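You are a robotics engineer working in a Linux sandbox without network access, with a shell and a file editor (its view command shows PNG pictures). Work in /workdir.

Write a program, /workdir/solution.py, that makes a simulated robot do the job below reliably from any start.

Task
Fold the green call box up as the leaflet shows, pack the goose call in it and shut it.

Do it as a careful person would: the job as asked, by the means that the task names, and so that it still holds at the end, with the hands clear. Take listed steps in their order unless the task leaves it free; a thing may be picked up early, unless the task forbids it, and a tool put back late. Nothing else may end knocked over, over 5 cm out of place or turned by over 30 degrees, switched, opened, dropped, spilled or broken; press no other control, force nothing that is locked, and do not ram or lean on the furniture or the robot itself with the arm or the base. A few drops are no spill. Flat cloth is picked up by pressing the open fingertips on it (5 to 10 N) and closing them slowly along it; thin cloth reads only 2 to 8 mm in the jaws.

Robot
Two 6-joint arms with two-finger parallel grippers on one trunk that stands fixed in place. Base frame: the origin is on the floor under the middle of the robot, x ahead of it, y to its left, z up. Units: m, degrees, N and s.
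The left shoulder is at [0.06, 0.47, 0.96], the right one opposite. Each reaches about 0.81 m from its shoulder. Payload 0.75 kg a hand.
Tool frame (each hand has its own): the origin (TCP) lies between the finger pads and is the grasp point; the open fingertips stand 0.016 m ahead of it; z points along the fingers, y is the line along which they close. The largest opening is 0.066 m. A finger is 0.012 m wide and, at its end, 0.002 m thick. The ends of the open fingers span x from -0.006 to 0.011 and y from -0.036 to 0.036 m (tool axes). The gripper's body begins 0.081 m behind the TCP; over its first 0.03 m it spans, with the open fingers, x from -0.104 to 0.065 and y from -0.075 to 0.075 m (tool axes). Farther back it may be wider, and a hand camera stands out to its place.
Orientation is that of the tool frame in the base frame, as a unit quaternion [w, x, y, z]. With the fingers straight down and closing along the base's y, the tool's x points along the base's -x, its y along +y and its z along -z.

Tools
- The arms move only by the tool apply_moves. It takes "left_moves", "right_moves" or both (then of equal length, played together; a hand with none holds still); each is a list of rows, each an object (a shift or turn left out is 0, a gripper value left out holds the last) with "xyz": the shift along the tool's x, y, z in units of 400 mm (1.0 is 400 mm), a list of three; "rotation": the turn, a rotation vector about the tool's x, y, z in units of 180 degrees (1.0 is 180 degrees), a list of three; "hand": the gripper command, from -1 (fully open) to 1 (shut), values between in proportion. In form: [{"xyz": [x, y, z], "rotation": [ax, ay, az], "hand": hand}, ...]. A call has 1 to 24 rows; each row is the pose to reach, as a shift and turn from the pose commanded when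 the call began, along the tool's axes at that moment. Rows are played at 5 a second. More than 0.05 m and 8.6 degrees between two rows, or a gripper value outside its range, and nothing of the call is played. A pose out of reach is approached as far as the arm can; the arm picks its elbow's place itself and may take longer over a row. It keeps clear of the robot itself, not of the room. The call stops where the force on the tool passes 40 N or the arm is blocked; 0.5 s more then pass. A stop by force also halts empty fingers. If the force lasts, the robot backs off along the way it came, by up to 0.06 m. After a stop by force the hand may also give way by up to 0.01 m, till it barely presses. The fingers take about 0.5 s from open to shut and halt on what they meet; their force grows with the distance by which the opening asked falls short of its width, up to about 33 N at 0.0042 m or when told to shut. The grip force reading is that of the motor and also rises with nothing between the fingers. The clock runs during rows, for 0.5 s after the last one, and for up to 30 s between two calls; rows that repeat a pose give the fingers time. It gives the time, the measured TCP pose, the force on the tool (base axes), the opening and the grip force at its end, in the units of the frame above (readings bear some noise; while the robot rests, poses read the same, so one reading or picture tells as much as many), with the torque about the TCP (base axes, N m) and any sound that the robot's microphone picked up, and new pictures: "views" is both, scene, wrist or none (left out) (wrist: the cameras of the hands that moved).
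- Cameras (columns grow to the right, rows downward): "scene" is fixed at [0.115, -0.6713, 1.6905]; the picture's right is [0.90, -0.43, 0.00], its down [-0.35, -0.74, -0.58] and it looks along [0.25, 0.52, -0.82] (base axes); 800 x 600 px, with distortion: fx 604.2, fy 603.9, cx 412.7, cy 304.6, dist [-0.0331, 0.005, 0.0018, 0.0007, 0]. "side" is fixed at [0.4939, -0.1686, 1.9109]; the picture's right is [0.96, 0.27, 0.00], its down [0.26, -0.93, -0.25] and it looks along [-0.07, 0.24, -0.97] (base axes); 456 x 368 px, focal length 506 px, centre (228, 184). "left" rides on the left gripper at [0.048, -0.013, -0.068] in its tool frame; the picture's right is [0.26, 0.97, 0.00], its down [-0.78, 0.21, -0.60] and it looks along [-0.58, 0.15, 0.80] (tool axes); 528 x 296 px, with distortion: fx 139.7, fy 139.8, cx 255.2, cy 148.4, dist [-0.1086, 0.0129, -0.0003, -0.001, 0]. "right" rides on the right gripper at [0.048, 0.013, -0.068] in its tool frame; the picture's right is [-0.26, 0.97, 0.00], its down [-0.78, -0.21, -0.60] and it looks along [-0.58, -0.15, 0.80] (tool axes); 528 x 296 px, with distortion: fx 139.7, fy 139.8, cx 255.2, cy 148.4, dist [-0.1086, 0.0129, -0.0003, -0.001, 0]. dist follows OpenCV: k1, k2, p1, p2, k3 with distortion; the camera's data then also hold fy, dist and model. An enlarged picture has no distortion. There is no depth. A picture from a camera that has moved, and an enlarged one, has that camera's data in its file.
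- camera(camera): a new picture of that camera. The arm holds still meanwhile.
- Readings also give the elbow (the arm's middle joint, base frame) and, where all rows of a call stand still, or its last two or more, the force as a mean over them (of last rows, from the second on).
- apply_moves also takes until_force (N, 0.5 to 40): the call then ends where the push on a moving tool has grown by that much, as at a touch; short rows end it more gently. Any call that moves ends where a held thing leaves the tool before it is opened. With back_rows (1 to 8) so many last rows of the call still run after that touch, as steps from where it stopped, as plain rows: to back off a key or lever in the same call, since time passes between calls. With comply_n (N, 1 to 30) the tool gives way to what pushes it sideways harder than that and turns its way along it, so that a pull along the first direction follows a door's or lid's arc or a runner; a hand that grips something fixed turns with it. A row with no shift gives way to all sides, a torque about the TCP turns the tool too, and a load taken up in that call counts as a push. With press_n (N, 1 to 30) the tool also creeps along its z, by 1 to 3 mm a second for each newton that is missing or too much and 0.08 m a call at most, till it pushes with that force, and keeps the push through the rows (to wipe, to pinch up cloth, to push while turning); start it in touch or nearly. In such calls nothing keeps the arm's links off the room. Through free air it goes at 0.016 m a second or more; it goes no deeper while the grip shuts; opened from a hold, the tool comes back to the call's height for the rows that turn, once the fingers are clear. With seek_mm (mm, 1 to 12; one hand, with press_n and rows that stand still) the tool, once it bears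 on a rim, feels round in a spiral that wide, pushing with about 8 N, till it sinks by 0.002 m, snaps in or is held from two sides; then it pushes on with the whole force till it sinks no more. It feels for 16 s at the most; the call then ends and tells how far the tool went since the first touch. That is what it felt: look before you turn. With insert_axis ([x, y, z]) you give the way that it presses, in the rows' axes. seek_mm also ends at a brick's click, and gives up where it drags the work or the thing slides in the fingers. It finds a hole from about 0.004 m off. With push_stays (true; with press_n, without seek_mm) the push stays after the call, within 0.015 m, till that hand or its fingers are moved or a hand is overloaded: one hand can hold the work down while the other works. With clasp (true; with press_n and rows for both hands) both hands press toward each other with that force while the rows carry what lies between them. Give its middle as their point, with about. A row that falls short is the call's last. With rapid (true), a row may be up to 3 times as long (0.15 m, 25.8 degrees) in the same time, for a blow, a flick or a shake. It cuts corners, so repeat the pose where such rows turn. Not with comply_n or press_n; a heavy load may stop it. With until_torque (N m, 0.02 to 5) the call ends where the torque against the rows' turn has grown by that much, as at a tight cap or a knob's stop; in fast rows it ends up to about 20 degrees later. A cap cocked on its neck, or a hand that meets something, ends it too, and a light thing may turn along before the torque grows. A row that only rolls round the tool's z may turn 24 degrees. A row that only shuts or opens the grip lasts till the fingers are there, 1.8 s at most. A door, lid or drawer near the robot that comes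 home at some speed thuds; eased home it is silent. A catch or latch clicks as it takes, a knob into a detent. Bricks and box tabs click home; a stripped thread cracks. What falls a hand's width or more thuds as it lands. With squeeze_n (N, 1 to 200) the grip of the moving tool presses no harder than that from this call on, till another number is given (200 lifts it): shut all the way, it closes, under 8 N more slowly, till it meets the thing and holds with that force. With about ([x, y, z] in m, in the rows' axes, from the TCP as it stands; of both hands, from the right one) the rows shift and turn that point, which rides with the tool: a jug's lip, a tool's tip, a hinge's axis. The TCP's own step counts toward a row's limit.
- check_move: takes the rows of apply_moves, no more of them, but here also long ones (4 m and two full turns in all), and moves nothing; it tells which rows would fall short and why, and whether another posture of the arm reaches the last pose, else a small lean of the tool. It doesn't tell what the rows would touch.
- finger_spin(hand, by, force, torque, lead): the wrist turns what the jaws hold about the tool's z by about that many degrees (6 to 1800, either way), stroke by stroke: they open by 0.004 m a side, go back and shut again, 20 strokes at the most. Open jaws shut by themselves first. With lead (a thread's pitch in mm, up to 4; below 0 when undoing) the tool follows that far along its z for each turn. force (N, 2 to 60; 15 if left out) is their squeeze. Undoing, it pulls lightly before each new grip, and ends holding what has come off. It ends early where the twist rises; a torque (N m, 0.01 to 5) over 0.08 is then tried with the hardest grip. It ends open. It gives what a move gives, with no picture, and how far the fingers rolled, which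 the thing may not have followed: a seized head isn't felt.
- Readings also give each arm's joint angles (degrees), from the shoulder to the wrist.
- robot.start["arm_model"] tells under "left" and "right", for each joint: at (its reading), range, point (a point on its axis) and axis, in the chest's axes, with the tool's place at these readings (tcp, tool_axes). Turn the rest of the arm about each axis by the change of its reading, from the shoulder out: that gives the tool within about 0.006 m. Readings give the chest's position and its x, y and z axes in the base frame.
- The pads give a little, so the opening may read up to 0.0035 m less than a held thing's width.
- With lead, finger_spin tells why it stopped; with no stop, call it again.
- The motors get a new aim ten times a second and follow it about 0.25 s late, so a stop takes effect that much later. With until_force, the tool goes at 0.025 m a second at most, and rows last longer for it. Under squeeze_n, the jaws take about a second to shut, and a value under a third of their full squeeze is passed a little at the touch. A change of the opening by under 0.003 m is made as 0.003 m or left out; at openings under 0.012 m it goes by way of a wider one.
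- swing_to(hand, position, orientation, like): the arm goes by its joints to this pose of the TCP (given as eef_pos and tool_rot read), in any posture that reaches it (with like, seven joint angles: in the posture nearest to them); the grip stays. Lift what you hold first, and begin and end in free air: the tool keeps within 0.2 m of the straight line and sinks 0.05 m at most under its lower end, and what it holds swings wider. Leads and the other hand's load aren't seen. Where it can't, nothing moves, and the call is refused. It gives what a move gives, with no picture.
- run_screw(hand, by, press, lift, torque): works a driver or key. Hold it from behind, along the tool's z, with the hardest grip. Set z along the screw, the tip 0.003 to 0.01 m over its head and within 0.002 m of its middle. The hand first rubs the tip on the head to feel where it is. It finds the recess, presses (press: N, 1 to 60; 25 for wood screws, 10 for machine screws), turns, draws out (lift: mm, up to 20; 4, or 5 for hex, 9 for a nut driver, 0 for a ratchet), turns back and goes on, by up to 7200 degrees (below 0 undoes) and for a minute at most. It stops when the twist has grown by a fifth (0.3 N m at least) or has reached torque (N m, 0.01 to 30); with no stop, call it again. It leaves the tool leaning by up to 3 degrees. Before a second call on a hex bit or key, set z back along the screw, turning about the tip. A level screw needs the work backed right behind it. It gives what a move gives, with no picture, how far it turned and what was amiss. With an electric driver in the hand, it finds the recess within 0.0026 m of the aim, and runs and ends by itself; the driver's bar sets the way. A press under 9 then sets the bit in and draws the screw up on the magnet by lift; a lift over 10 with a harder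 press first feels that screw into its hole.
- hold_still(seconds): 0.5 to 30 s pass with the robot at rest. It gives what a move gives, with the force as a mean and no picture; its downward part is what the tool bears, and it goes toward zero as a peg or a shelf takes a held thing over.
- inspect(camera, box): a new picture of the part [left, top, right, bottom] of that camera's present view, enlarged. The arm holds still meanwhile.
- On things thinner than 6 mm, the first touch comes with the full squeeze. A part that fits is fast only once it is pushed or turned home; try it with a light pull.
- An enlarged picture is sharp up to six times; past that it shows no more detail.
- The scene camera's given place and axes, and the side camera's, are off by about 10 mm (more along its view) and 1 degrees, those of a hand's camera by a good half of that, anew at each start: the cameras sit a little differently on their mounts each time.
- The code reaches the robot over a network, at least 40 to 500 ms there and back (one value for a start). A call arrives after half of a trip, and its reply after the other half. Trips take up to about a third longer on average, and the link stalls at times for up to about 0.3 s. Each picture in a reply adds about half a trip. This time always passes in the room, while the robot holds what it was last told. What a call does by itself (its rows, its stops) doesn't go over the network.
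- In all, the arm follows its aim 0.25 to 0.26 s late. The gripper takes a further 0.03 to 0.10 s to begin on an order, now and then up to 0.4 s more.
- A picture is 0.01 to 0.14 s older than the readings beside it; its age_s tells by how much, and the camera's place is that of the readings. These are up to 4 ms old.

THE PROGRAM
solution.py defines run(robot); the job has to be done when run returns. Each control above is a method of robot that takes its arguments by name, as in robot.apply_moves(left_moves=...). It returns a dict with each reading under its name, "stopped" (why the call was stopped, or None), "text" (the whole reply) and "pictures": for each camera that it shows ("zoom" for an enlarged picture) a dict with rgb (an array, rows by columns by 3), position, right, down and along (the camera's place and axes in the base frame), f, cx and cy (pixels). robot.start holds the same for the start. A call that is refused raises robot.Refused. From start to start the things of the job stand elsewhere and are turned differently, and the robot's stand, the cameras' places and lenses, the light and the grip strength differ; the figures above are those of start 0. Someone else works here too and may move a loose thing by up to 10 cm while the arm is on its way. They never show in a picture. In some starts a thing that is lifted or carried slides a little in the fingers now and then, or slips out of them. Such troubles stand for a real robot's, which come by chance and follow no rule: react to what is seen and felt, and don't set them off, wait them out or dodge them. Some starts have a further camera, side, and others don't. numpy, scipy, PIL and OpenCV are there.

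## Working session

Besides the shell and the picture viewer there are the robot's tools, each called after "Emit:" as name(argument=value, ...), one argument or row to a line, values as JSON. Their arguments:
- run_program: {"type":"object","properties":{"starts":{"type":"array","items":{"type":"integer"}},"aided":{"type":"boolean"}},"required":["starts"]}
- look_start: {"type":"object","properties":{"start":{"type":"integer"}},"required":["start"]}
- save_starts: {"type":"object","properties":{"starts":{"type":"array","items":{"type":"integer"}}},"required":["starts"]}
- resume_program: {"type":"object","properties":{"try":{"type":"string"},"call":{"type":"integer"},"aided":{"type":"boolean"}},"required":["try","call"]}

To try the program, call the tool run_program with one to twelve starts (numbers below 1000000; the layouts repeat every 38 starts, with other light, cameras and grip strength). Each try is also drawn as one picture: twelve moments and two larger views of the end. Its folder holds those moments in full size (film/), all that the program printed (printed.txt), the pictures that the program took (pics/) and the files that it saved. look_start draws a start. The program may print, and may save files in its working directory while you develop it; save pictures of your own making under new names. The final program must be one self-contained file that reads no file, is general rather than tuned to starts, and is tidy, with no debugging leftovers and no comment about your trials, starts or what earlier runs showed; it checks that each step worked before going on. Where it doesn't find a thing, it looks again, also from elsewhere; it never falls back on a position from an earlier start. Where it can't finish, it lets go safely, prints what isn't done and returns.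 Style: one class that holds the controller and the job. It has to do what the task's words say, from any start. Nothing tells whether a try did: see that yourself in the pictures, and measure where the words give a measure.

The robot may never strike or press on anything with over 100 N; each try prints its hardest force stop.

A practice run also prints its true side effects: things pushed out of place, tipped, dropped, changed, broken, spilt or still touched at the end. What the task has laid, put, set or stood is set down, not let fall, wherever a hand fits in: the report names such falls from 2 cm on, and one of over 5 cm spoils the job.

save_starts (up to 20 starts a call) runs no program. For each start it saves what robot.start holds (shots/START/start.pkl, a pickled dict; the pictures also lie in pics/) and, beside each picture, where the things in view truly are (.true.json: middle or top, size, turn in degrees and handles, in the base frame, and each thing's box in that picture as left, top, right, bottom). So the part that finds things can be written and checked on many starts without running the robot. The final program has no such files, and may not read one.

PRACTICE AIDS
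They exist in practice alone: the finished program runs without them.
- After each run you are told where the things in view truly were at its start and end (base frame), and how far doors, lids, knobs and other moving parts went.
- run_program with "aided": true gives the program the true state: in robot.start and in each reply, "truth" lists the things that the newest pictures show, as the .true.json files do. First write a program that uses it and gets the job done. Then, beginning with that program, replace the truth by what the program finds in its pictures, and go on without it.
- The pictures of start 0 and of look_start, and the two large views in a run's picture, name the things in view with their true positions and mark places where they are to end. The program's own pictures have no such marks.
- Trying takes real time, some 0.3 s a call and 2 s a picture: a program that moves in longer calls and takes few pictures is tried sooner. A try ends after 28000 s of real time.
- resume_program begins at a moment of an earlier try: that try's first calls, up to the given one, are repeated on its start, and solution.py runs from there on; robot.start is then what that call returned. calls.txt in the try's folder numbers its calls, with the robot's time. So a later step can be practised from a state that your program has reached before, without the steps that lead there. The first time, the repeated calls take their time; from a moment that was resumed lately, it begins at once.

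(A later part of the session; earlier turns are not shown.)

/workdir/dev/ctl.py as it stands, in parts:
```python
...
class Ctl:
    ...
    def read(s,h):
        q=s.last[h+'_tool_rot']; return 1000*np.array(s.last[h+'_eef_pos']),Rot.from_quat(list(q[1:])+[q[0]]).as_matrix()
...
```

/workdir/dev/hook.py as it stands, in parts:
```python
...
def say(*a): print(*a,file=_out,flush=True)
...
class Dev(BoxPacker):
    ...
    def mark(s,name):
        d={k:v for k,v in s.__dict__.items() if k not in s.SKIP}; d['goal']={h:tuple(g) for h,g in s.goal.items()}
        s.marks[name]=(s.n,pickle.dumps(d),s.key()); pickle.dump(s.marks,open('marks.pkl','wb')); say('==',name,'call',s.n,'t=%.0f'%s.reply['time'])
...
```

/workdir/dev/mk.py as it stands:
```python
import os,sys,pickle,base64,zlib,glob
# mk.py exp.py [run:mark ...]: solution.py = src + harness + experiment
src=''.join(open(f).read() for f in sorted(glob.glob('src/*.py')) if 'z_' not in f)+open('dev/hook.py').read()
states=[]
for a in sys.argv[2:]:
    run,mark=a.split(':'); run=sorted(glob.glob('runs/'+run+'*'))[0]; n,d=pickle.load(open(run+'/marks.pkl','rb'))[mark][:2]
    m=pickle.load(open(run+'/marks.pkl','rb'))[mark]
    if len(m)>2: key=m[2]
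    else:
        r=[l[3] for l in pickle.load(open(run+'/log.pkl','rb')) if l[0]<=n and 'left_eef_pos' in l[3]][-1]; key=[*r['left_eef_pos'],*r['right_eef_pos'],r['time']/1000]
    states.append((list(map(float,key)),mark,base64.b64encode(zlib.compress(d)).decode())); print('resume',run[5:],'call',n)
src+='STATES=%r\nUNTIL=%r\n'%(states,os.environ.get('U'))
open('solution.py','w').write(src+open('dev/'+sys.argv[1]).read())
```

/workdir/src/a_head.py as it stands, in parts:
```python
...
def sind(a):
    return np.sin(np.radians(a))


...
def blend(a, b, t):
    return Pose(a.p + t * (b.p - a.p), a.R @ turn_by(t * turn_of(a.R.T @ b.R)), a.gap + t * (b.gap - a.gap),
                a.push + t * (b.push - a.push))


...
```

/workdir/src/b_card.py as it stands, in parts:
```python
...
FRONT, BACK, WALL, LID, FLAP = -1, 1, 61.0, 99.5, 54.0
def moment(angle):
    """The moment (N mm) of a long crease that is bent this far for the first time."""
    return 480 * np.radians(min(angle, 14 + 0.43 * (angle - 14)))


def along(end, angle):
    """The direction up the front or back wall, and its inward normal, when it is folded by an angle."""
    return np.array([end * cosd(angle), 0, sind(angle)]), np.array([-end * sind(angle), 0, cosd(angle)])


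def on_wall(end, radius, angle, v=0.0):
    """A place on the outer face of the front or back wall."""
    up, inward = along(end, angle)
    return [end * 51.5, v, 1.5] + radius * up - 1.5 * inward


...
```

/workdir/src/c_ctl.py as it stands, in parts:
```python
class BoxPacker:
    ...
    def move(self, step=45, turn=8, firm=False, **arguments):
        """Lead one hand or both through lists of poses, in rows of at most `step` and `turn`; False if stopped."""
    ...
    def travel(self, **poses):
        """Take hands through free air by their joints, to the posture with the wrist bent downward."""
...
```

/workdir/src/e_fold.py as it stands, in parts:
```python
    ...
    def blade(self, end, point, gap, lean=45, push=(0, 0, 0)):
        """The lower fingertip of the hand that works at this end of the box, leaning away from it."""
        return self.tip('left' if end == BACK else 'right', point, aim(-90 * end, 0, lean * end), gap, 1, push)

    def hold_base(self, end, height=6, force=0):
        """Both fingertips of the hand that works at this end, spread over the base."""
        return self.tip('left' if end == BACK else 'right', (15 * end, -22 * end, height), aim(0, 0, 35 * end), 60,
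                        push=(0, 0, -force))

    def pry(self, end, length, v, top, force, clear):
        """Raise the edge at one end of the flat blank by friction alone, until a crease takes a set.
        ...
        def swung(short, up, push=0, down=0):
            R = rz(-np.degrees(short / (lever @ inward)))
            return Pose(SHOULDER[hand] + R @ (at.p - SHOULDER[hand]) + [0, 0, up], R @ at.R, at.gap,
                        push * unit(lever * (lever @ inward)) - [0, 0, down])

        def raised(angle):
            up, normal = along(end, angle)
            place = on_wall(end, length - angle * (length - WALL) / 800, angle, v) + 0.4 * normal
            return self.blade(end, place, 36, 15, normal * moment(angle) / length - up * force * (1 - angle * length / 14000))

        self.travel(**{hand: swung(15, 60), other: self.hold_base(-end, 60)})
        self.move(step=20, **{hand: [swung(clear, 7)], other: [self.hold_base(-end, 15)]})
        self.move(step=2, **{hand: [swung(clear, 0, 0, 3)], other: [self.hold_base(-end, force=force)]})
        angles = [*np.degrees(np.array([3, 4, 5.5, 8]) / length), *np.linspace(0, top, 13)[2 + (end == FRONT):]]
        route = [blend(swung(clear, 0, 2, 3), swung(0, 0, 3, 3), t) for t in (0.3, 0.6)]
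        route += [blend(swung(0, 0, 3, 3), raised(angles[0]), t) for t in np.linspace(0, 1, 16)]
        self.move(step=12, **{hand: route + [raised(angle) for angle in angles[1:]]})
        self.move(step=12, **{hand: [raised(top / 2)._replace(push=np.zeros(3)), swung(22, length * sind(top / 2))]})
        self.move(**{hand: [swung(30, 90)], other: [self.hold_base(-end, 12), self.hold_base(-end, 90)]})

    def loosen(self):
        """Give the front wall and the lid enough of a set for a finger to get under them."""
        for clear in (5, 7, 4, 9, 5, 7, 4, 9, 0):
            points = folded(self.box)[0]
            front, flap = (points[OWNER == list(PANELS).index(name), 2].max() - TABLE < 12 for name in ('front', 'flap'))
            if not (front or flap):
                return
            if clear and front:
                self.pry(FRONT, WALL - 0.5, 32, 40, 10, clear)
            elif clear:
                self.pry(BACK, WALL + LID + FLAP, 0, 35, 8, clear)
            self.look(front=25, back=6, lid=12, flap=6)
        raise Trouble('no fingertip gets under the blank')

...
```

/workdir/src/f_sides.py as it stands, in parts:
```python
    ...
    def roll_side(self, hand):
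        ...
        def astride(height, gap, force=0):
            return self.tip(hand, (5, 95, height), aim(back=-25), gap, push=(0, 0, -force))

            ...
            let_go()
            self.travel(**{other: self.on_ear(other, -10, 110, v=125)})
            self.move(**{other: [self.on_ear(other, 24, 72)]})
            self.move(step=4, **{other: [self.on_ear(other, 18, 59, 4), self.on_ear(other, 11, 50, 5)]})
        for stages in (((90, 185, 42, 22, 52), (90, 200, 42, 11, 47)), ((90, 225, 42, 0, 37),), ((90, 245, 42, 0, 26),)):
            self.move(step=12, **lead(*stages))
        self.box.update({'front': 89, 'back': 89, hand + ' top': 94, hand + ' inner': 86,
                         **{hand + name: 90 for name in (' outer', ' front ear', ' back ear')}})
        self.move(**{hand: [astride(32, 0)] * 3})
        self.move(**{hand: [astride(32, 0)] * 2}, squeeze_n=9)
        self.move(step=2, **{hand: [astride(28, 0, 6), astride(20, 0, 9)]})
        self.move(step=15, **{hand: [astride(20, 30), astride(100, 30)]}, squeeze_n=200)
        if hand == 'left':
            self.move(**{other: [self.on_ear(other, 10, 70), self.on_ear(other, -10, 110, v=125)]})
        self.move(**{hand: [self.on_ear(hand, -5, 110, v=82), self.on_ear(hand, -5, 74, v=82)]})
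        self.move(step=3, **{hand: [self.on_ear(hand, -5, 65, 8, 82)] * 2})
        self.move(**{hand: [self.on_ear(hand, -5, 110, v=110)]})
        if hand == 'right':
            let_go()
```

```bash
cd /workdir && python3 - <<'E'
s=open('src/e_fold.py').read()
old=s[s.index("        def raised(angle):"):s.index("    def loosen(self):")]
new='''        def raised(angle):
            up, normal = along(end, angle)
            place = on_wall(end, length - angle * (length - WALL) / 800, angle, v) + 0.4 * normal
            push = force - angle * (length - WALL) / 1300
            return self.blade(end, place, 36, 15 - 0.3 * angle, normal * moment(angle) / length - push * up)

        self.travel(**{hand: swung(15, 60), other: self.hold_base(-end, 60)})
        self.move(step=20, **{hand: [swung(clear, 7)], other: [self.hold_base(-end, 15)]})
        self.move(step=2, **{hand: [swung(clear, 0, 0, 3)], other: [self.hold_base(-end, force=min(force, 12))]})
        heights = [3, 4, 5.5, 7, *np.linspace(9, length * np.radians(top), 16)]
        first, *rest = [raised(np.degrees(height / length)) for height in heights]
        route = [blend(swung(clear, 0, 2, 3), swung(0, 0, 3, 3), t) for t in (0.3, 0.6)]
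        self.move(step=12, **{hand: route + [blend(swung(0, 0, 3, 3), first, t) for t in np.linspace(0, 1, 20)]})
        self.move(step=12, **{hand: rest})
        self.move(step=12, **{hand: [raised(top / 2)._replace(push=np.zeros(3)), swung(22, length * sind(top / 2))]})
        self.move(**{hand: [swung(30, 90)], other: [self.hold_base(-end, 12), self.hold_base(-end, 90)]})

'''
s=s.replace(old,new).replace("self.pry(FRONT, WALL - 0.5, 32, 40, 10, clear)","self.pry(FRONT, WALL - 0.5, 32, 44, 15, clear)")
open('src/e_fold.py','w').write(s)
s=open('src/f_sides.py').read()
old=s[s.index("        self.move(**{hand: [astride(32, 0)] * 3})"):s.index("        self.move(step=15, **{hand: [astride(20, 30), astride(100, 30)]}")]
new='''        self.mark('rolled' + hand)
        self.sounds = []
        for squeeze in (8, 11, 14, 18, 22, 27):
            self.move(**{hand: [astride(30, 0)] * 3}, squeeze_n=squeeze)
            self.move(step=2, **{hand: [astride(27, 0, squeeze / 2), astride(18, 0, squeeze)]})
            say('RES', squeeze, self.sounds[-2:], [self.T['green call box %s %s' % (hand, n)]['now'] for n in ('wall top', 'inner wall')], self.reply[hand + '_gripper_force'])
            if 'click' in self.sounds:
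                break
            self.move(**{hand: [astride(18, 14), astride(30, 14)]})
'''
s=s.replace(old,new)
open('src/f_sides.py','w').write(s)
E
U=sideR python3 dev/mk.py s8.py 052_start1:earsR 048_start2:earsR && python3 dev/dry.py 1 | grep '#'
```

```text
resume 052_start1 call 198
resume 048_start2 call 187
  #211 ['roll_side:983'] {'left jump': -21}
  #247 ['roll_side:983'] {'right jump': -21}
```

Emit:
resume_program(
  try="052_start1",
  call=198,
  aided=true,
)

```text
start 1: the program ran to its end; ended at 542 s after 76 calls; force stops 1, the hardest at 40 N; side effects: none; picture: runs/054_start1/film.png
truly, at the start (base frame, m): green call box middle [0.288, 0.068, 0.741], turned -96.0 degrees; goose call middle [0.491, -0.181, 0.756], turned -64.0 degrees; green call box inside top [0.292, 0.067, 0.743], turned -96.0 degrees; green call box right wall top middle [0.272, -0.094, 0.741], turned to -0.0 degrees (shut 90.0, open 0.0); green call box right outer wall middle [0.275, -0.061, 0.741], turned to -0.0 degrees (shut 90.0, open 0.0); green call box right inner wall middle [0.269, -0.127, 0.741], turned to -0.0 degrees (shut 90.0, open 0.0); green call box left outer wall middle [0.301, 0.196, 0.741], turned to -0.0 degrees (shut 90.0, open 0.0); green call box right back ear middle [0.357, -0.057, 0.741], turned to 0.0 degrees (shut 90.0, open 0.0); green call box right front ear middle [0.196, -0.041, 0.741], turned to -0.0 degrees (shut 90.0, open 0.0); green call box left back ear middle [0.38, 0.176, 0.741], turned to 0.0 degrees (shut 90.0, open 0.0); green call box left wall top middle [0.305, 0.23, 0.741], turned to -0.0 degrees (shut 90.0, open 0.0); green call box left front ear middle [0.22, 0.193, 0.741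], turned to -0.0 degrees (shut 90.0, open 0.0); green call box back wall middle [0.37, 0.059, 0.741], turned to -0.0 degrees (shut 90.0, open 0.0); green call box left inner wall middle [0.308, 0.263, 0.741], turned to -0.0 degrees (shut 90.0, open 0.0); green call box front wall middle [0.207, 0.076, 0.741], turned to 0.0 degrees (shut 90.0, open 0.0); green call box left lid wing middle [0.461, 0.16, 0.741], turned to 0.0 degrees (shut 90.0, open 0.0)
truly, at the end (base frame, m): green call box middle [0.398, 0.0, 0.741], turned -80.0 degrees; goose call middle [0.577, -0.277, 0.756], turned -90.0 degrees; green call box inside top [0.402, 0.001, 0.743], turned -80.0 degrees; green call box left lid wing middle [0.435, 0.118, 0.852], turned to -1.3 degrees (shut 90.0, open 0.0); green call box right lid wing middle [0.474, -0.097, 0.852], turned to 0.2 degrees (shut 90.0, open 0.0); green call box right wall top middle [0.416, -0.093, 0.802], turned to 94.3 degrees (shut 90.0, open 0.0); green call box left wall top middle [0.381, 0.094, 0.802], turned to 93.1 degrees (shut 90.0, open 0.0); green call box right front ear middle [0.387, -0.098, 0.771], turned to 89.5 degrees (shut 90.0, open 0.0); green call box right outer wall middle [0.416, -0.097, 0.772], turned to 89.6 degrees (shut 90.0, open 0.0); green call box right inner wall middle [0.415, -0.09, 0.772], turned to 85.0 degrees (shut 90.0, open 0.0); green call box right back ear middle [0.444, -0.088, 0.771], turned to 89.4 degrees (shut 90.0, open 0.0); green call box left outer wall middle [0.381, 0.097, 0.772], turned to 89.6 degrees (shut 90.0, open 0.0); green call box left inner wall middle [0.382, 0.09, 0.772], turned to 86.2 degrees (shut 90.0, open 0.0); green call box tuck flap middle [0.461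, 0.012, 0.929], turned to 4.7 degrees (shut 90.0, open 0.0); green call box lid middle [0.455, 0.011, 0.852], turned to -6.4 degrees (shut 90.0, open 0.0); green call box front wall middle [0.348, -0.009, 0.772], turned to 90.1 degrees (shut 90.0, open 0.0)
truly, parts that move: green call box right wall top turns from 90 (shut) to 0 (open) degrees: -0 at the start, -0 to 98.8 on the way, 94.3 at the end; green call box right outer wall turns from 90 (shut) to 0 (open) degrees: -0 at the start, -0 to 90.5 on the way, 89.6 at the end; green call box right inner wall turns from 90 (shut) to 0 (open) degrees: -0 at the start, -0.1 to 109.9 on the way, 85 at the end; green call box left outer wall turns from 90 (shut) to 0 (open) degrees: -0 at the start, -0 to 90.8 on the way, 89.6 at the end; green call box right back ear turns from 90 (shut) to 0 (open) degrees: 0 at the start, -20.3 to 162.8 on the way, 89.4 at the end; green call box right front ear turns from 90 (shut) to 0 (open) degrees: -0 at the start, -30.9 to 172 on the way, 89.5 at the end; green call box left back ear turns from 90 (shut) to 0 (open) degrees: 0 at the start, -20.3 to 164.2 on the way, 89.6 at the end; green call box left wall top turns from 90 (shut) to 0 (open) degrees: -0 at the start, -0 to 94.8 on the way, 93.1 at the end
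```

```bash
cd /workdir; awk '/== rolled/{p=1} /look/{p=0} p' runs/054*/out.txt | cut -c1-150
```

```text
== rolledleft call 214 t=442
#215 L[1 92 31] e[-4 -3 1] g21.5 F[11 -11 -8] | Lbe=89 Li=68 Lt=94 Rbe=89 Ro=1 box=(402,4,743,-10,1)
#216 L[3 92 22] e[-2 -3 4] g23.2 F[-7 4 20] | Li=69 Rbe=87 box=(402,4,741,-10)
RES 8 ['', ''] [93.5, 68.8] 8.9
#217 L[3 91 32] e[-2 -4 2] | Li=73 Lt=90 Rbe=90 Ro=3 box=(402,5,746,-10,3)
#218 L[4 92 33] e[-1 -3 3] g21.5 | Li=75 Lt=89 box=(403,5,747,-10,3)
#219 L[2 94 21] e[-3 -1 3] g22.0 F[-10 6 26] | Li=76 Lw=-1 Rbe=85 Ro=1 box=(402,6,741,-9)
RES 11 ['', ''] [88.7, 75.7] 11.8
#220 L[5 95 30] e[1 -0 -0] | Li=86 Lt=81 Rbe=87 Ro=3 box=(404,6,746,-10,3)
#221 L[6 95 31] e[2 0 1] g17.7 | Li=90 Lt=79 box=(405,6,746,-10,3)
#222 L[4 97 19] e[-1 2 1] g17.1 F[-6 4 26] | Li=94 Lt=76 Rbe=83 Ro=1 box=(403,6,741,-10)
RES 14 ['', ''] [76.4, 94.2] 13.7
#223 L[6 97 29] e[1 2 -1] | Li=101 Lt=72 Rbe=86 Ro=3 box=(404,6,747,-10,3)
#224 L[8 99 31] e[3 4 1] g8.7 | Lbe=90 Li=111 Lo=90 Lt=69 Rbe=87 Ro=4 box=(405,6,748,-10,4)
#225 L[5 100 14] e[0 5 -4] g9.0 F[-3 2 28] | Li=110 Lt=70 Rbe=83 Ro=1 box=(403,5,741,-9)
RES 18 ['', ''] [70.2, 109.9] 16.4
#226 L[8 96 32] e[3 1 2] | Li=106 Lt=69 Rbe=89 Rfe=104 Ro=5 box=(405,5,750,-10,5)
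#227 L[8 97 32] e[3 2 2] g9.0 | Li=110 Lt=70 Rbe=90 Rfe=105 box=(404,4,751,-9,5)
#228 L[1 101 14] e[-4 5 -4] g8.7 F[-6 4 34] | Lt=71 Rbe=82 Rfe=103 Ro=1 box=(401,6,741,-7)
RES 22 ['', ''] [70.6, 109.5] 20.9
#229 L[7 97 27] e[2 2 -3] | Li=103 Lt=76 Rbe=88 Rfe=107 Ro=4 box=(403,5,748,-8,4)
#230 L[7 97 28] e[2 2 -2] g8.7 | F=91 Li=104 Rbe=90 Rfe=109 box=(403,4,749,-8,4)
#231 L[3 99 12] e[-2 4 -6] g8.7 F[-3 2 37] | Li=100 Lt=81 Rbe=84 Rfe=103 Ro=1 box=(400,5,741,-7) heard: click
RES 27 ['', 'click'] [80.8, 99.7] 24.8
#232 L[7 96 100] e[2 0 0] | Li=98 Lt=82 Lid=-8 Rbe=86 Ro=0 box=(401,3,742,-7)
#233 R[-9 124 111] e[1 -1 1] g0.0 | Lid=-7 box=(401,3,741,-7)
#234 L[-2 82 73] e[3 -0 -1] g0.0 |
#235 L[-3 82 64] e[2 -0 -1] g0.0 | Li=86 Lt=94 box=(401,3,742,-7)
#236 L[-6 111 109] e[-1 1 -1] g0.0 | Li=85 Ro=1 Rt=0 box=(396,13,741,-8)
#237 L[-54 167 200] e[0 0 0] R[32 277 200] e[0 0 0] |
== rolledright call 253 t=510
#254 R[2 86 28] e[-3 -9 -2] g22.3 F[10 -11 -10] | Rbe=89 Rfe=89 Ri=65 Ro=89 Rt=97 box=(399,2,742,11,1)
#255 R[3 86 25] e[-2 -9 7] g22.6 F[-5 0 21] | Rt=96 box=(399,2,741,11)
RES 8 ['', ''] [96.3, 65.1] 8.9
#256 R[1 87 27] e[-4 -8 -3] | F=91 Ri=73 Rt=90 box=(398,1,743,10,2)
#257 R[1 88 28] e[-4 -7 -2] g18.6 | B=90 Ri=84 Rt=83
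#258 R[4 89 22] e[-1 -6 4] g18.6 F[-10 5 26] | F=90 Ri=88 Rt=80 box=(398,1,741,10)
RES 11 ['', ''] [80.5, 87.8] 11.9
#259 R[2 91 24] e[-2 -4 -5] | F=91 Ri=102 Ro=90 Rt=72 box=(398,1,743,10,2) stopped in row 2 (right hand): the held thing left the tool; the commanded 
#260 |
#261 |
#262 L[-53 41 31] e[-1 1 -2] g2.0 F[-4 6 18] | Rt=71
#263 R[2 93 25] e[-3 -2 -5] g8.4 F[12 -12 -8] | Rbe=90 Rfe=90 Ri=110 Rt=70
#264 R[4 93 22] e[-2 -2 4] g8.4 F[-13 10 32] | F=90 Lt=93 Ri=100 Rt=80 box=(398,1,741,10) heard: click
RES 14 ['', 'click'] [80.3, 100.1] 20.8
#265 R[5 95 102] e[0 0 2] | Lid=-6 Ri=97 Rt=83 box=(398,1,742,10)
#266 R[-3 81 71] e[2 -1 -3] g0.0 |
#267 R[-4 82 64] e[1 -0 -1] g0.0 | Ri=85 Rt=94 box=(398,1,741,10)
#268 R[-4 111 108] e[1 1 -2] g0.0 | Rbe=89 Rfe=89 box=(398,0,742,10)
#269 L[-51 39 102] e[1 -1 2] | Rfe=90 box=(398,0,741,10)
#270 L[32 236 199] e[-0 1 -1] R[-52 209 198] e[2 1 -2] |
```

```bash
cd /workdir && wc -l src/*.py dev/*.py && cat src/a_head.py src/b_card.py
```

```text
   148 src/a_head.py
   109 src/b_card.py
   226 src/b_eyes.py
   182 src/c_ctl.py
    79 src/d_look.py
   145 src/e_fold.py
   113 src/f_sides.py
   183 src/g_lid.py
    20 dev/cal1.py
    33 dev/cal2.py
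    39 dev/cal3.py
    37 dev/cal4.py
    17 dev/cal5.py
   136 dev/ctl.py
    35 dev/dbg.py
    12 dev/deck.py
    73 dev/dry.py
    17 dev/e1.py
    26 dev/e2.py
    28 dev/e3.py
    21 dev/e4.py
    22 dev/e5.py
    19 dev/e6.py
    20 dev/e7.py
    11 dev/e8.py
    17 dev/fr1.py
    24 dev/geo.py
    60 dev/hook.py
    14 dev/jl.py
     8 dev/jq.py
    38 dev/kin.py
    15 dev/lay.py
    15 dev/lay2.py
    27 dev/lib.py
   114 dev/lib0.py
    13 dev/mk.py
    18 dev/mont.py
    32 dev/p1.py
    35 dev/p2.py
    21 dev/rect.py
    15 dev/rect2.py
    24 dev/s1.py
    46 dev/s2.py
    36 dev/s3.py
    22 dev/s4.py
    21 dev/s5.py
    21 dev/s6.py
    17 dev/s7.py
    43 dev/s8.py
    15 dev/sil.py
    35 dev/stiff.py
    17 dev/stiff2.py
    24 dev/t1.py
    12 dev/tile.py
    16 dev/top.py
    64 dev/vis0.py
  2630 total
"""Fold the green call box, pack the goose call in it and shut it.

Lengths are in mm, angles in degrees, forces in N. The box frame has its origin on the table under the middle of the
base, u toward the lid, v to the left and w up. Hand poses in it are written for the left hand and mirrored for the
right, so that a positive v always means the hand's own side.
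"""
import re
from collections import namedtuple

import cv2
import numpy as np
from scipy.ndimage import map_coordinates
from scipy.optimize import least_squares
from scipy.spatial.transform import Rotation

HANDS = ('left', 'right')
SIDE = {'left': 1, 'right': -1}
OTHER = {'left': 'right', 'right': 'left'}
OPEN = 66.0
TABLE = 740.0

# The arm: shoulder, links, joint limits and joint stiffness (N m per radian).
SHOULDER = {h: np.array([60.0, 470.0 * SIDE[h], 960.0]) for h in HANDS}
UPPER_ARM, FOREARM, WRIST = np.array([59.55, 0.0, 300.0]), 300.0, 199.7
TOOL_AT_ZERO = np.array([[0, 0, 1.0], [0, 1, 0], [-1, 0, 0]])
LIMITS = np.array([[-175, -104, 2, -175, -105, -175], [175, 70, 178, 175, 126, 175]])
STIFFNESS = np.array([80.0, 210.0, 250.0, 70.0, 170.0, 50.0])
# How far a joint rests from its aim after moving up (first row) or down; shoulder and elbow per N m of weight.
TRAIL = np.array([[-0.1, 0.02, 0.02, -0.3, -0.4, -0.25], [0.12, 0.225, 0.3, 0.3, 0.1, 0.25]])
DOWN = np.diag([-1.0, 1.0, -1.0])

Pose = namedtuple('Pose', 'p R gap push')


class Trouble(Exception):
    """A step of the job could not be done."""


def cosd(a):
    return np.cos(np.radians(a))


def sind(a):
    return np.sin(np.radians(a))


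def unit(v):
    return np.asarray(v, float) / np.linalg.norm(v)


def wrap(a, period=360):
    return (a + period / 2) % period - period / 2


def rx(a):
    return np.array([[1, 0, 0], [0, cosd(a), -sind(a)], [0, sind(a), cosd(a)]])


def ry(a):
    return np.array([[cosd(a), 0, sind(a)], [0, 1, 0], [-sind(a), 0, cosd(a)]])


def rz(a):
    return np.array([[cosd(a), -sind(a), 0], [sind(a), cosd(a), 0], [0, 0, 1]])


def turn_by(vector):
    return Rotation.from_rotvec(vector, degrees=True).as_matrix()


def turn_of(R):
    return Rotation.from_matrix(R).as_rotvec(degrees=True)


def aim(roll=0, out=0, back=0):
    """A tool pointing down, rolled about the vertical, leant out to its own side and then back toward the lid."""
    return ry(back) @ rx(-out) @ rz(roll) @ DOWN


def aside(hand):
    """A pose clear of the work and of the cameras' view of it."""
    return Pose(np.array([340, 380 * SIDE[hand], 960.0]), DOWN, OPEN, np.zeros(3))


def blend(a, b, t):
    return Pose(a.p + t * (b.p - a.p), a.R @ turn_by(t * turn_of(a.R.T @ b.R)), a.gap + t * (b.gap - a.gap),
                a.push + t * (b.push - a.push))


def linkage(hand, q):
    """The TCP, the tool's axes, and a point on and the direction of every joint axis."""
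    s, shoulder = -SIDE[hand], SHOULDER[hand]
    upper = rz(s * q[0]) @ ry(q[1])
    fore = upper @ ry(q[2] - 90)
    tool = fore @ rx(s * q[3]) @ ry(q[4])
    elbow = shoulder + upper @ UPPER_ARM
    wrist = elbow + FOREARM * fore[:, 0]
    points = np.array([shoulder, shoulder, elbow, wrist, wrist, wrist])
    axes = np.array([[0, 0, s], upper[:, 1], upper[:, 1], s * fore[:, 0], tool[:, 1], s * tool[:, 0]])
    return wrist + WRIST * tool[:, 0], tool @ rx(s * q[5]) @ TOOL_AT_ZERO, points, axes


def forward(hand, q):
    return linkage(hand, q)[:2]


def jacobian(hand, q):
    """The TCP's shift per radian of each joint."""
    p, _, points, axes = linkage(hand, q)
    return np.cross(axes, p - points).T


def inverse(hand, p, R, near=None):
    """The joint angles that reach a pose with the elbow up, or None: nearest to `near`, else with the wrist down."""
    s, length = -SIDE[hand], np.linalg.norm(UPPER_ARM)
    wrist = p - WRIST * R[:, 2] - SHOULDER[hand]
    waist, out, far = np.degrees(np.arctan2(wrist[1], wrist[0])), np.hypot(*wrist[:2]), np.linalg.norm(wrist)
    if not 100 < far < length + FOREARM - 0.1:
        return None
    rise = np.degrees(np.arctan2(wrist[2], out) + np.arccos((length**2 + far**2 - FOREARM**2) / (2 * length * far)))
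    shoulder = 90 - rise - np.degrees(np.arctan2(UPPER_ARM[0], UPPER_ARM[2]))
    dip = np.degrees(np.arctan2(length * sind(rise) - wrist[2], out - length * cosd(rise)))
    M = (rz(waist) @ ry(dip)).T @ R @ TOOL_AT_ZERO.T
    found = []
    for g in (1, -1):
        last = [s * np.arctan2(g * M[1, 0], -g * M[2, 0]), g * np.arccos(np.clip(M[0, 0], -1, 1)),
                s * np.arctan2(g * M[0, 1], g * M[0, 2])]
        found.append(np.r_[s * waist, shoulder, dip - shoulder + 90, np.degrees(last)])
    if near is None:
        return found[0]
    return min((near + wrap(q - near) for q in found), key=lambda q: np.abs(q - near).sum())


def trail(hand, q, way):
    """How far the joints come to rest from their aim, given the way (+1, -1 or 0) each has last moved."""
    p, R, (shoulder, _, elbow, wrist, *_), _ = linkage(hand, q)
    out = unit(np.r_[(wrist - shoulder)[:2], 0])
    masses = [(0.8, shoulder + 0.7 * (elbow - shoulder)), (0.32, elbow + 0.35 * (wrist - elbow)),
              (0.41, elbow + 0.88 * (wrist - elbow)), (0.12, wrist + 50 * R[:, 2]), (0.85, p + R @ [-18, 0, -95])]
    load = np.ones(6)
    load[1] = 0.00981 * sum(m * (x - shoulder) @ out for m, x in masses)
    load[2] = 0.00981 * sum(m * (x - elbow) @ out for m, x in masses[1:])
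    return load * (TRAIL[0] + TRAIL[1] + way * (TRAIL[0] - TRAIL[1])) / 2


def strain(hand, q, push):
    """How far the joints' aims must lead for the tool to push with a force."""
    return np.degrees(jacobian(hand, q).T @ push / 1000 / STIFFNESS)


def both_ways(half):
    return half + [(u, -v) for u, v in half[::-1]]


def blank():
    """The panels of the flat blank, parents first: parent, a point on the crease, the way it folds up from, outline."""
    ear = [(54, 95), (110, 95), (108.5, 117), (95.5, 141.8), (54, 141.8)]
    flap = [(212.1, 82), (244, 82), (252.5, 80.3), (259.6, 75.6), (264.3, 68.5), (266, 60)]
    wing = [(114.5, 86.9), (116, 93), (120.5, 104), (128, 115), (141, 127), (156.5, 138.3), (187, 138.3), (204.5, 86.9)]
    panels = {'base': (None, None, None, both_ways([(-51.5, 98.3), (51.5, 98.3)])),
              'front': ('base', (-51.5, 0), (-1, 0), both_ways([(-102, 0), (-105, 7), (-112, 10), (-112, 95), (-51.5, 95)])),
              'back': ('base', (51.5, 0), (1, 0), both_ways([(51.5, 95), (112.6, 95)])),
              'lid': ('back', (112.6, 0), (1, 0), both_ways([(112.6, 86.9), (212.1, 86.9)])),
              'flap': ('lid', (212.1, 0), (1, 0), both_ways(flap))}
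    for hand, s in SIDE.items():
        for name, parent, v, outline in (
                ('front ear', 'front', 95, [(-u, v) for u, v in ear]), ('back ear', 'back', 95, ear),
                ('outer', 'base', 98.3, [(-52.7, 98.3), (-52.7, 159.3), (52.7, 159.3), (52.7, 98.3)]),
                ('top', hand + ' outer', 159.3, [(-48.5, 159.3), (-48.3, 166.1), (48.3, 166.1), (48.5, 159.3)]),
                ('inner', hand + ' top', 166.1, [(-48.3, 166.1), (-45.6, 224.3), (-10, 224.3), (-9, 227.9), (9, 227.9),
                                                 (10, 224.3), (45.6, 224.3), (48.3, 166.1)]),
                ('wing', 'lid', 86.9, wing)):
            panels[hand + ' ' + name] = (parent, (0, s * v), (0, s), [(u, s * v) for u, v in outline])
    return panels


def rim(outline):
    """Points 6 mm apart round an outline, the direction of the outline at each, and whether it is a corner."""
    points = []
    for a, b in zip(np.array(outline, float), np.roll(outline, -1, axis=0)):
        count = int(np.ceil(np.linalg.norm(b - a) / 6))
        points += [[*(a + (b - a) * k / count), 0, *unit(b - a), 0, k == 0] for k in range(count)]
    return np.array(points)


PANELS = blank()
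RIMS = [rim(outline) for *_, outline in PANELS.values()]
RIM, OWNER = np.vstack(RIMS), np.repeat(np.arange(len(RIMS)), [len(r) for r in RIMS])
OUTLINE = RIM[:, :2]
# A state of the box: the place and turn of its base, and the angle of every crease.
FLAT = dict.fromkeys(['x', 'y', 'z', 'yaw', 'pitch', 'roll', *list(PANELS)[1:]], 0.0)
AFLOAT = dict(x=30, y=30, z=30, yaw=8, pitch=6, roll=6)  # how far the box may seem off to an uncalibrated camera
GAZES = ((0, 55, 0, 240), (-80, 50, 0, 220), (-60, 25, -25, 240), (0, 20, -30, 200), (60, 25, -20, 240), (80, 40, 10, 220),
         (0, 30, 22, 260), (0, 15, 0, 150))


def placement(box):
    return np.array([box['x'], box['y'], box['z']]), rz(box['yaw']) @ ry(box['pitch']) @ rx(box['roll'])


def folded(box):
    """The rim points of all panels in a state: their places in the card's middle plane, directions and normals."""
    p, R = placement(box)
    frames = {'base': (p + 1.5 * R[:, 2], R)}
    for name, (parent, crease, way, _) in list(PANELS.items())[1:]:
        (p, R), crease = frames[parent], np.array([*crease, 0])
        turned = R @ (ry(-way[0] * box[name]) if way[0] else rx(way[1] * box[name]))
        frames[name] = (p + (R - turned) @ crease, turned)
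    p, R = (np.array(part)[OWNER] for part in zip(*frames.values()))
    return p + np.einsum('nij,nj->ni', R, RIM[:, :3]), np.einsum('nij,nj->ni', R, RIM[:, 3:6]), R[:, :, 2]


PINS = [(u, s * v) for u, v in ((80, 115), (-80, 115), (20, 135), (15, 190), (170, 110), (175, 65), (238, 45),
                                (-85, 65), (80, 65)) for s in (1, -1)]
DECK = 250  # the fingertips keep this far ahead of the robot
PARK = np.array([580, -265, TABLE + 16])  # where the call waits
AJAR = -8  # the lid is held this far past upright while its wings and flap are folded
FRONT, BACK, WALL, LID, FLAP = -1, 1, 61.0, 99.5, 54.0


def moment(angle):
    """The moment (N mm) of a long crease that is bent this far for the first time."""
    return 480 * np.radians(min(angle, 14 + 0.43 * (angle - 14)))


def along(end, angle):
    """The direction up the front or back wall, and its inward normal, when it is folded by an angle."""
    return np.array([end * cosd(angle), 0, sind(angle)]), np.array([-end * sind(angle), 0, cosd(angle)])


def on_wall(end, radius, angle, v=0.0):
    """A place on the outer face of the front or back wall."""
    up, inward = along(end, angle)
    return [end * 51.5, v, 1.5] + radius * up - 1.5 * inward


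def across(angle):
    """The direction along a panel of the side flap that has turned by an angle, and its inward normal."""
    return np.array([0, cosd(angle), sind(angle)]), np.array([0, -sind(angle), cosd(angle)])


def on_inner_wall(outer, inner, radius):
    """A place on the face of the inner wall that lay on the table, when the two walls have turned by these angles."""
    crease = [0, 98.3, 1.5] + WALL * across(outer)[0] + 6.8 * across((outer + inner) / 2)[0]
    return crease + radius * across(inner)[0] - 1.5 * across(inner)[1]


def on_lid(lid, length, inside=0.0, v=0.0):
    """A place this far up the lid and inside its middle plane, when the lid is shut by an angle."""
    up, inward = along(BACK, 90 + lid)
    return [51.5, v, 1.5 + WALL] + length * up + inside * inward


def on_flap(lid, flap, radius):
    """A place on the outer face of the tuck flap."""
    up, inward = along(BACK, 90 + lid + flap)
    return on_lid(lid, LID) + radius * up - 1.5 * inward
```

```bash
cd /workdir && cat src/c_ctl.py src/d_look.py
```

```text
class BoxPacker:
    """The controller of both arms and the job."""

    def __init__(self, robot):
        self.robot = robot
        self.reply = robot.start
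        self.offset = {h: np.zeros(6) for h in HANDS}
        self.way = {h: np.zeros(6) for h in HANDS}
        self.command = {h: self.reading(h) for h in HANDS}
        self.goal = {h: Pose(*self.reading(h), OPEN, np.zeros(3)) for h in HANDS}
        self.box = {**FLAT, 'x': 350, 'y': 60, 'z': TABLE}
        self.sounds = []
        self.mount = {}
        for camera, picture in robot.start['pictures'].items():
            view, (p, R) = view_of(picture), self.reading(camera) if camera in HANDS else (np.zeros(3), np.eye(3))
            self.mount[camera] = R.T @ (view.p - p), R.T @ view.R

    @property
    def origin(self):
        return np.array([self.box['x'], self.box['y'], TABLE])

    @property
    def yaw(self):
        return self.box['yaw']

    def expect(self, place, yaw):
        self.box.update(x=place[0], y=place[1], yaw=yaw)

    # ---------------------------------------------------------------- the arms

    def call(self, name, **arguments):
        reply = getattr(self.robot, name)(**arguments)
        if 'left_eef_pos' in reply:
            self.reply = reply
        return reply

    def reading(self, hand):
        w, *xyz = self.reply[hand + '_tool_rot']
        return 1000 * np.array(self.reply[hand + '_eef_pos']), Rotation.from_quat(xyz + [w]).as_matrix()

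    def joints(self, hand):
        """The six joint readings, refined by the finer reading of the TCP."""
        q = np.delete(np.array(self.reply[hand + '_joint angles'], float), 2)
        J = np.radians(jacobian(hand, q))
        return q + J.T @ np.linalg.solve(J @ J.T + 2 * np.eye(3), self.reading(hand)[0] - forward(hand, q)[0])

    def pose(self, hand):
        """Where the tool truly is, as far as the calibration tells."""
        return Pose(*forward(hand, self.joints(hand) + self.offset[hand]), self.goal[hand].gap, np.zeros(3))

    def gap(self, hand):
        return 1000 * self.reply[hand + '_finger_gap']

    def move(self, step=45, turn=8, firm=False, **arguments):
        """Lead one hand or both through lists of poses, in rows of at most `step` and `turn`; False if stopped."""
        routes = {h: arguments.pop(h) for h in HANDS if h in arguments}
        paths = {h: [self.goal[h]] for h in routes}
        for i in range(max(map(len, routes.values()))):
            legs = {h: (paths[h][-1], route[min(i, len(route) - 1)]) for h, route in routes.items()}
            size = max(max(np.linalg.norm(b.p - a.p) / step, np.linalg.norm(turn_of(a.R.T @ b.R)) / turn)
                       for a, b in legs.values())
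            count = max(1, int(np.ceil(size - 1e-6)))
            for h, (a, b) in legs.items():
                paths[h] += [blend(a, b, (k + 1) / count) for k in range(count)]
        return self.play({h: self.aims(h, path, firm) for h, path in paths.items()}, **arguments)

    def aims(self, hand, path, firm=False):
        """For each pose after the first, the pose to command so that the soft joints get there.

        With `firm` the push is a least value: the elbow's friction is always taken to work against it.
        """
        q, way, held, rows = self.joints(hand), self.way[hand], None, []
        for pose in path:
            q = inverse(hand, pose.p, pose.R, q + self.offset[hand])
            if q is None:
                raise Trouble('the %s arm cannot reach its work' % hand)
            q = q - self.offset[hand]
            lead = strain(hand, q, pose.push)
            target = q + lead
            if held is None:
                held = target
                continue
            moved = np.abs(target - held) > 0.06
            way, held = np.where(moved, np.sign(target - held), way), np.where(moved, target, held)
            if firm and abs(lead[2]) > 0.1:
                way[2] = np.sign(lead[2])
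            rows.append((Pose(*forward(hand, target - trail(hand, q, way)), pose.gap, pose.push), pose, way))
        return rows

    def play(self, rows, again=True, **options):
        """Send rows of (command, goal, way), split to the size and number that a call takes.

        The force reading holds friction and jolts, so a first stop by force does not end the move.
        """
        steps = {h: [] for h in rows}
        last = {h: Pose(*self.command[h], self.goal[h].gap, np.zeros(3)) for h in rows}
        for row in zip(*rows.values()):
            size = max(max(np.linalg.norm(r[0].p - last[h].p) / 49.5,
                           np.linalg.norm(turn_of(last[h].R.T @ r[0].R)) / 8.55) for h, r in zip(rows, row))
            count = max(1, int(np.ceil(size)))
            for h, r in zip(rows, row):
                steps[h] += [(blend(last[h], r[0], (k + 1) / count), r[1], r[2]) for k in range(count)]
                last[h] = r[0]
        for first in range(0, max(map(len, steps.values())), 24):
            moves = {}
            for h in steps:
                part, (p, R) = steps[h][first:first + 24], self.command[h]
                moves[h + '_moves'] = [dict(xyz=(R.T @ (c.p - p) / 400).tolist(),
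                                            rotation=(turn_of(R.T @ c.R) / 180).tolist(),
                                            hand=float(np.clip(1 - 2 * c.gap / OPEN, -1, 1))) for c, _, _ in part]
                self.command[h], self.goal[h], self.way[h] = part[-1][0][:2], part[-1][1], part[-1][2]
            reply = self.call('apply_moves', **moves, **options)
            self.sounds.append(reply.get('heard') or '')
            if reply['stopped']:
                holding = {h: [goal] * 2 for h, goal in self.goal.items() if h not in rows and goal.push.any()}
                for h in HANDS:
                    self.take_over(h)
                if holding and again:
                    self.move(step=10, again=False, **holding)
                row = re.search(r'row (\d+).*force', reply['stopped'])
                return bool(again and row) and self.move(step=12, again=False, **options, **{
                    h: [goal for _, goal, _ in steps[h][first + int(row[1]) - 1:]] for h in steps})
            if 'out of reach' in reply['text']:
                for h in steps:
                    self.take_over(h)
                return False
        return True

    def steer(self, hand, poses, step=8):
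        """Go from pose to pose, learning on the way the sideways force that the soft waist joint has to make up for."""
        extra = np.zeros(3)
        for pose in poses:
            self.move(step=step, **{hand: [pose._replace(push=pose.push + extra)]})
            lever = jacobian(hand, self.joints(hand))[:, 0]
            lag = lever @ (pose.p - self.pose(hand).p) / (lever @ lever)
            extra += 900 * STIFFNESS[0] * lag * lever / (lever @ lever)
            extra *= min(1, 8 / np.linalg.norm(extra))

    def travel(self, **poses):
        """Take hands through free air by their joints, to the posture with the wrist bent downward."""
        ends = {h: inverse(h, pose.p, pose.R) for h, pose in poses.items()}
        if any(q is None for q in ends.values()):
            raise Trouble('an arm cannot reach its work')
        starts = {h: self.joints(h) + self.offset[h] for h in poses}
        count = 1
        while True:
            paths = {h: [Pose(*forward(h, starts[h] + k / count * (ends[h] - starts[h])), pose.gap, np.zeros(3))
                         for k in range(count + 1)] for h, pose in poses.items()}
            size = max(max(np.linalg.norm(b.p - a.p) / 47, np.linalg.norm(turn_of(a.R.T @ b.R)) / 8.3,
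                           np.abs(ends[h] - starts[h]).max() / count / 12)
                       for h, path in paths.items() for a, b in zip(path, path[1:]))
            if size <= 1:
                return self.play({h: self.aims(h, path) for h, path in paths.items()})
            count = max(count + 1, int(count * size))

    def take_over(self, hand):
        """Command the pose that keeps the hand where it is: rows count from the commanded pose, which a stop hides."""
        q, self.goal[hand], self.way[hand] = self.joints(hand), self.pose(hand), np.zeros(6)
        p, R = self.command[hand] = forward(hand, q - trail(hand, q, 0))
        self.call('swing_to', hand=hand, position=(p / 1000).tolist(),
                  orientation=np.roll(Rotation.from_matrix(R).as_quat(), 1).tolist())

    def wait(self, seconds):
        self.call('hold_still', seconds=seconds)

    def tip(self, hand, point, R, gap=0.0, finger=0, push=(0, 0, 0), depth=0.0):
        """The pose that puts a fingertip (+1 or -1 along the tool's y, 0 between them) at a point of the box frame.

        With `depth` the place that far up the fingers goes there instead.
        """
        mirror = np.diag([1.0, SIDE[hand], 1.0])
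        axes = rz(self.yaw) @ mirror
        tcp = np.asarray(point, float) - R @ [2.5, finger * gap / 2, 16 - depth]
        return Pose(self.origin + axes @ tcp, axes @ R @ mirror, float(gap), axes @ np.asarray(push, float))

    def shifted(self, hand, by, gap=None):
        """The hand's goal, moved in the box frame and with no push."""
        goal = self.goal[hand]
        by = rz(self.yaw) @ np.multiply(by, [1, SIDE[hand], 1])
        return Pose(goal.p + by, goal.R, goal.gap if gap is None else gap, np.zeros(3))

    # ---------------------------------------------------------------- the cameras

    def view(self, camera):
        """A new picture, placed where the calibration says that the camera is."""
        view = view_of(self.call('camera', camera=camera)['pictures'][camera])
        p, R = mounted(camera, self.mount[camera], self.joints(camera) + self.offset[camera] if camera in HANDS else None)
        return view._replace(p=p, R=R)

    def gaze(self, hand, target, roll=0, out=35, back=0, distance=220):
        """The pose in which a hand, and so its camera, points at a place on the table."""
        mirror = np.diag([1.0, SIDE[hand], 1.0])
        R = mirror @ aim(roll, out, back) @ mirror
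        return Pose(np.r_[target[:2], TABLE] - distance * R[:, 2], R, OPEN, np.zeros(3))

    def find_blank(self):
        """Search the whole table for the flat blank."""
        for out, back, distance in ((30, -10, 330), (45, -20, 350), (20, 0, 330)):
            self.travel(**{h: self.gaze(h, (370, 50 + 110 * SIDE[h]), 0, out, back, distance) for h in HANDS})
            views = [self.view(camera) for camera in self.mount]
            for first in views:
                box = search([first], {**FLAT, 'x': 350, 'y': 60, 'z': TABLE}, 260, 180)
                fits = [fit([view], search([view], box, 70, 8), AFLOAT) for view in views]
                seen = [state for state, agreed, _ in fits if agreed > 0.8]
                if len(seen) >= 2:
                    return {**box, **{name: np.median([state[name] for state in seen]) for name in 'xy'}}
        raise Trouble('the flat blank is not to be seen')

    def calibrate(self):
        """Learn the joints' offsets and the cameras' places from many views of the flat blank."""
        for _ in range(3):
            box, shots = self.find_blank(), []
            middle = placement(box)[0] + rz(box['yaw']) @ [60, 0, 0]

            def shoot(camera):
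                view = self.view(camera)
                seen, agreed, _ = fit([view], search([view], box, 60, 8), AFLOAT)
                if agreed > 0.8:
                    shots.append((camera, self.joints(camera) if camera in HANDS else None, view, edges(view, seen, 2)))

            for hand in HANDS:
                target = np.clip(middle[0], 340, 400), SIDE[hand] * np.clip(SIDE[hand] * middle[1], -40, 150)
                self.travel(**{OTHER[hand]: aside(OTHER[hand])})
                for gaze in GAZES:
                    self.travel(**{hand: self.gaze(hand, target, *gaze)})
                    shoot(hand)
            self.travel(right=aside('right'))
            for camera in self.mount.keys() - HANDS:
                shoot(camera)
            views = {h: [view for camera, _, view, _ in shots if camera == h] for h in HANDS}
            if min(map(len, views.values())) < 4:
                continue
            self.mount.update({h: on_fingers(views[h], self.mount[h]) for h in HANDS})
            box, offset, mount, spread = adjust(box, shots, self.offset, self.mount)
            if spread < 2:
                self.box, self.offset, self.mount = box, offset, mount
                self.goal = {h: self.pose(h) for h in HANDS}
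                return
        raise Trouble('the cameras and the arms do not agree')

    def survey(self):
        """Pictures from all cameras, with both hands held off to the sides and aimed at the box."""
        points = folded(self.box)[0]
        middle = (points.min(axis=0) + points.max(axis=0)) / 2
        target = np.clip(middle[:2], (330, -60), (430, 160))
        self.travel(**{h: self.gaze(h, target + (0, 25 * SIDE[h]), 0, 45, -5, 300) for h in HANDS})
        return [self.view(camera) for camera in self.mount]

    def look(self, **unsure):
        """Find the box again, and the angles of its creases: those named may be so far from what is expected."""
        loose = {'x': 12, 'y': 12, 'yaw': 5, **{name: unsure.get(name.replace(' ', '_'), 4) for name in list(PANELS)[1:]}}
        views = self.survey()
        for span, turn in ((30, 12), (130, 40)):
            box = settle(views, search(views, self.box, span, turn), {n: a for n, a in loose.items() if a > 4})
            box, agreed, self.sure = fit(views, box, loose)
            if agreed > 0.7:
                self.box = box
                return agreed
        return 0
```

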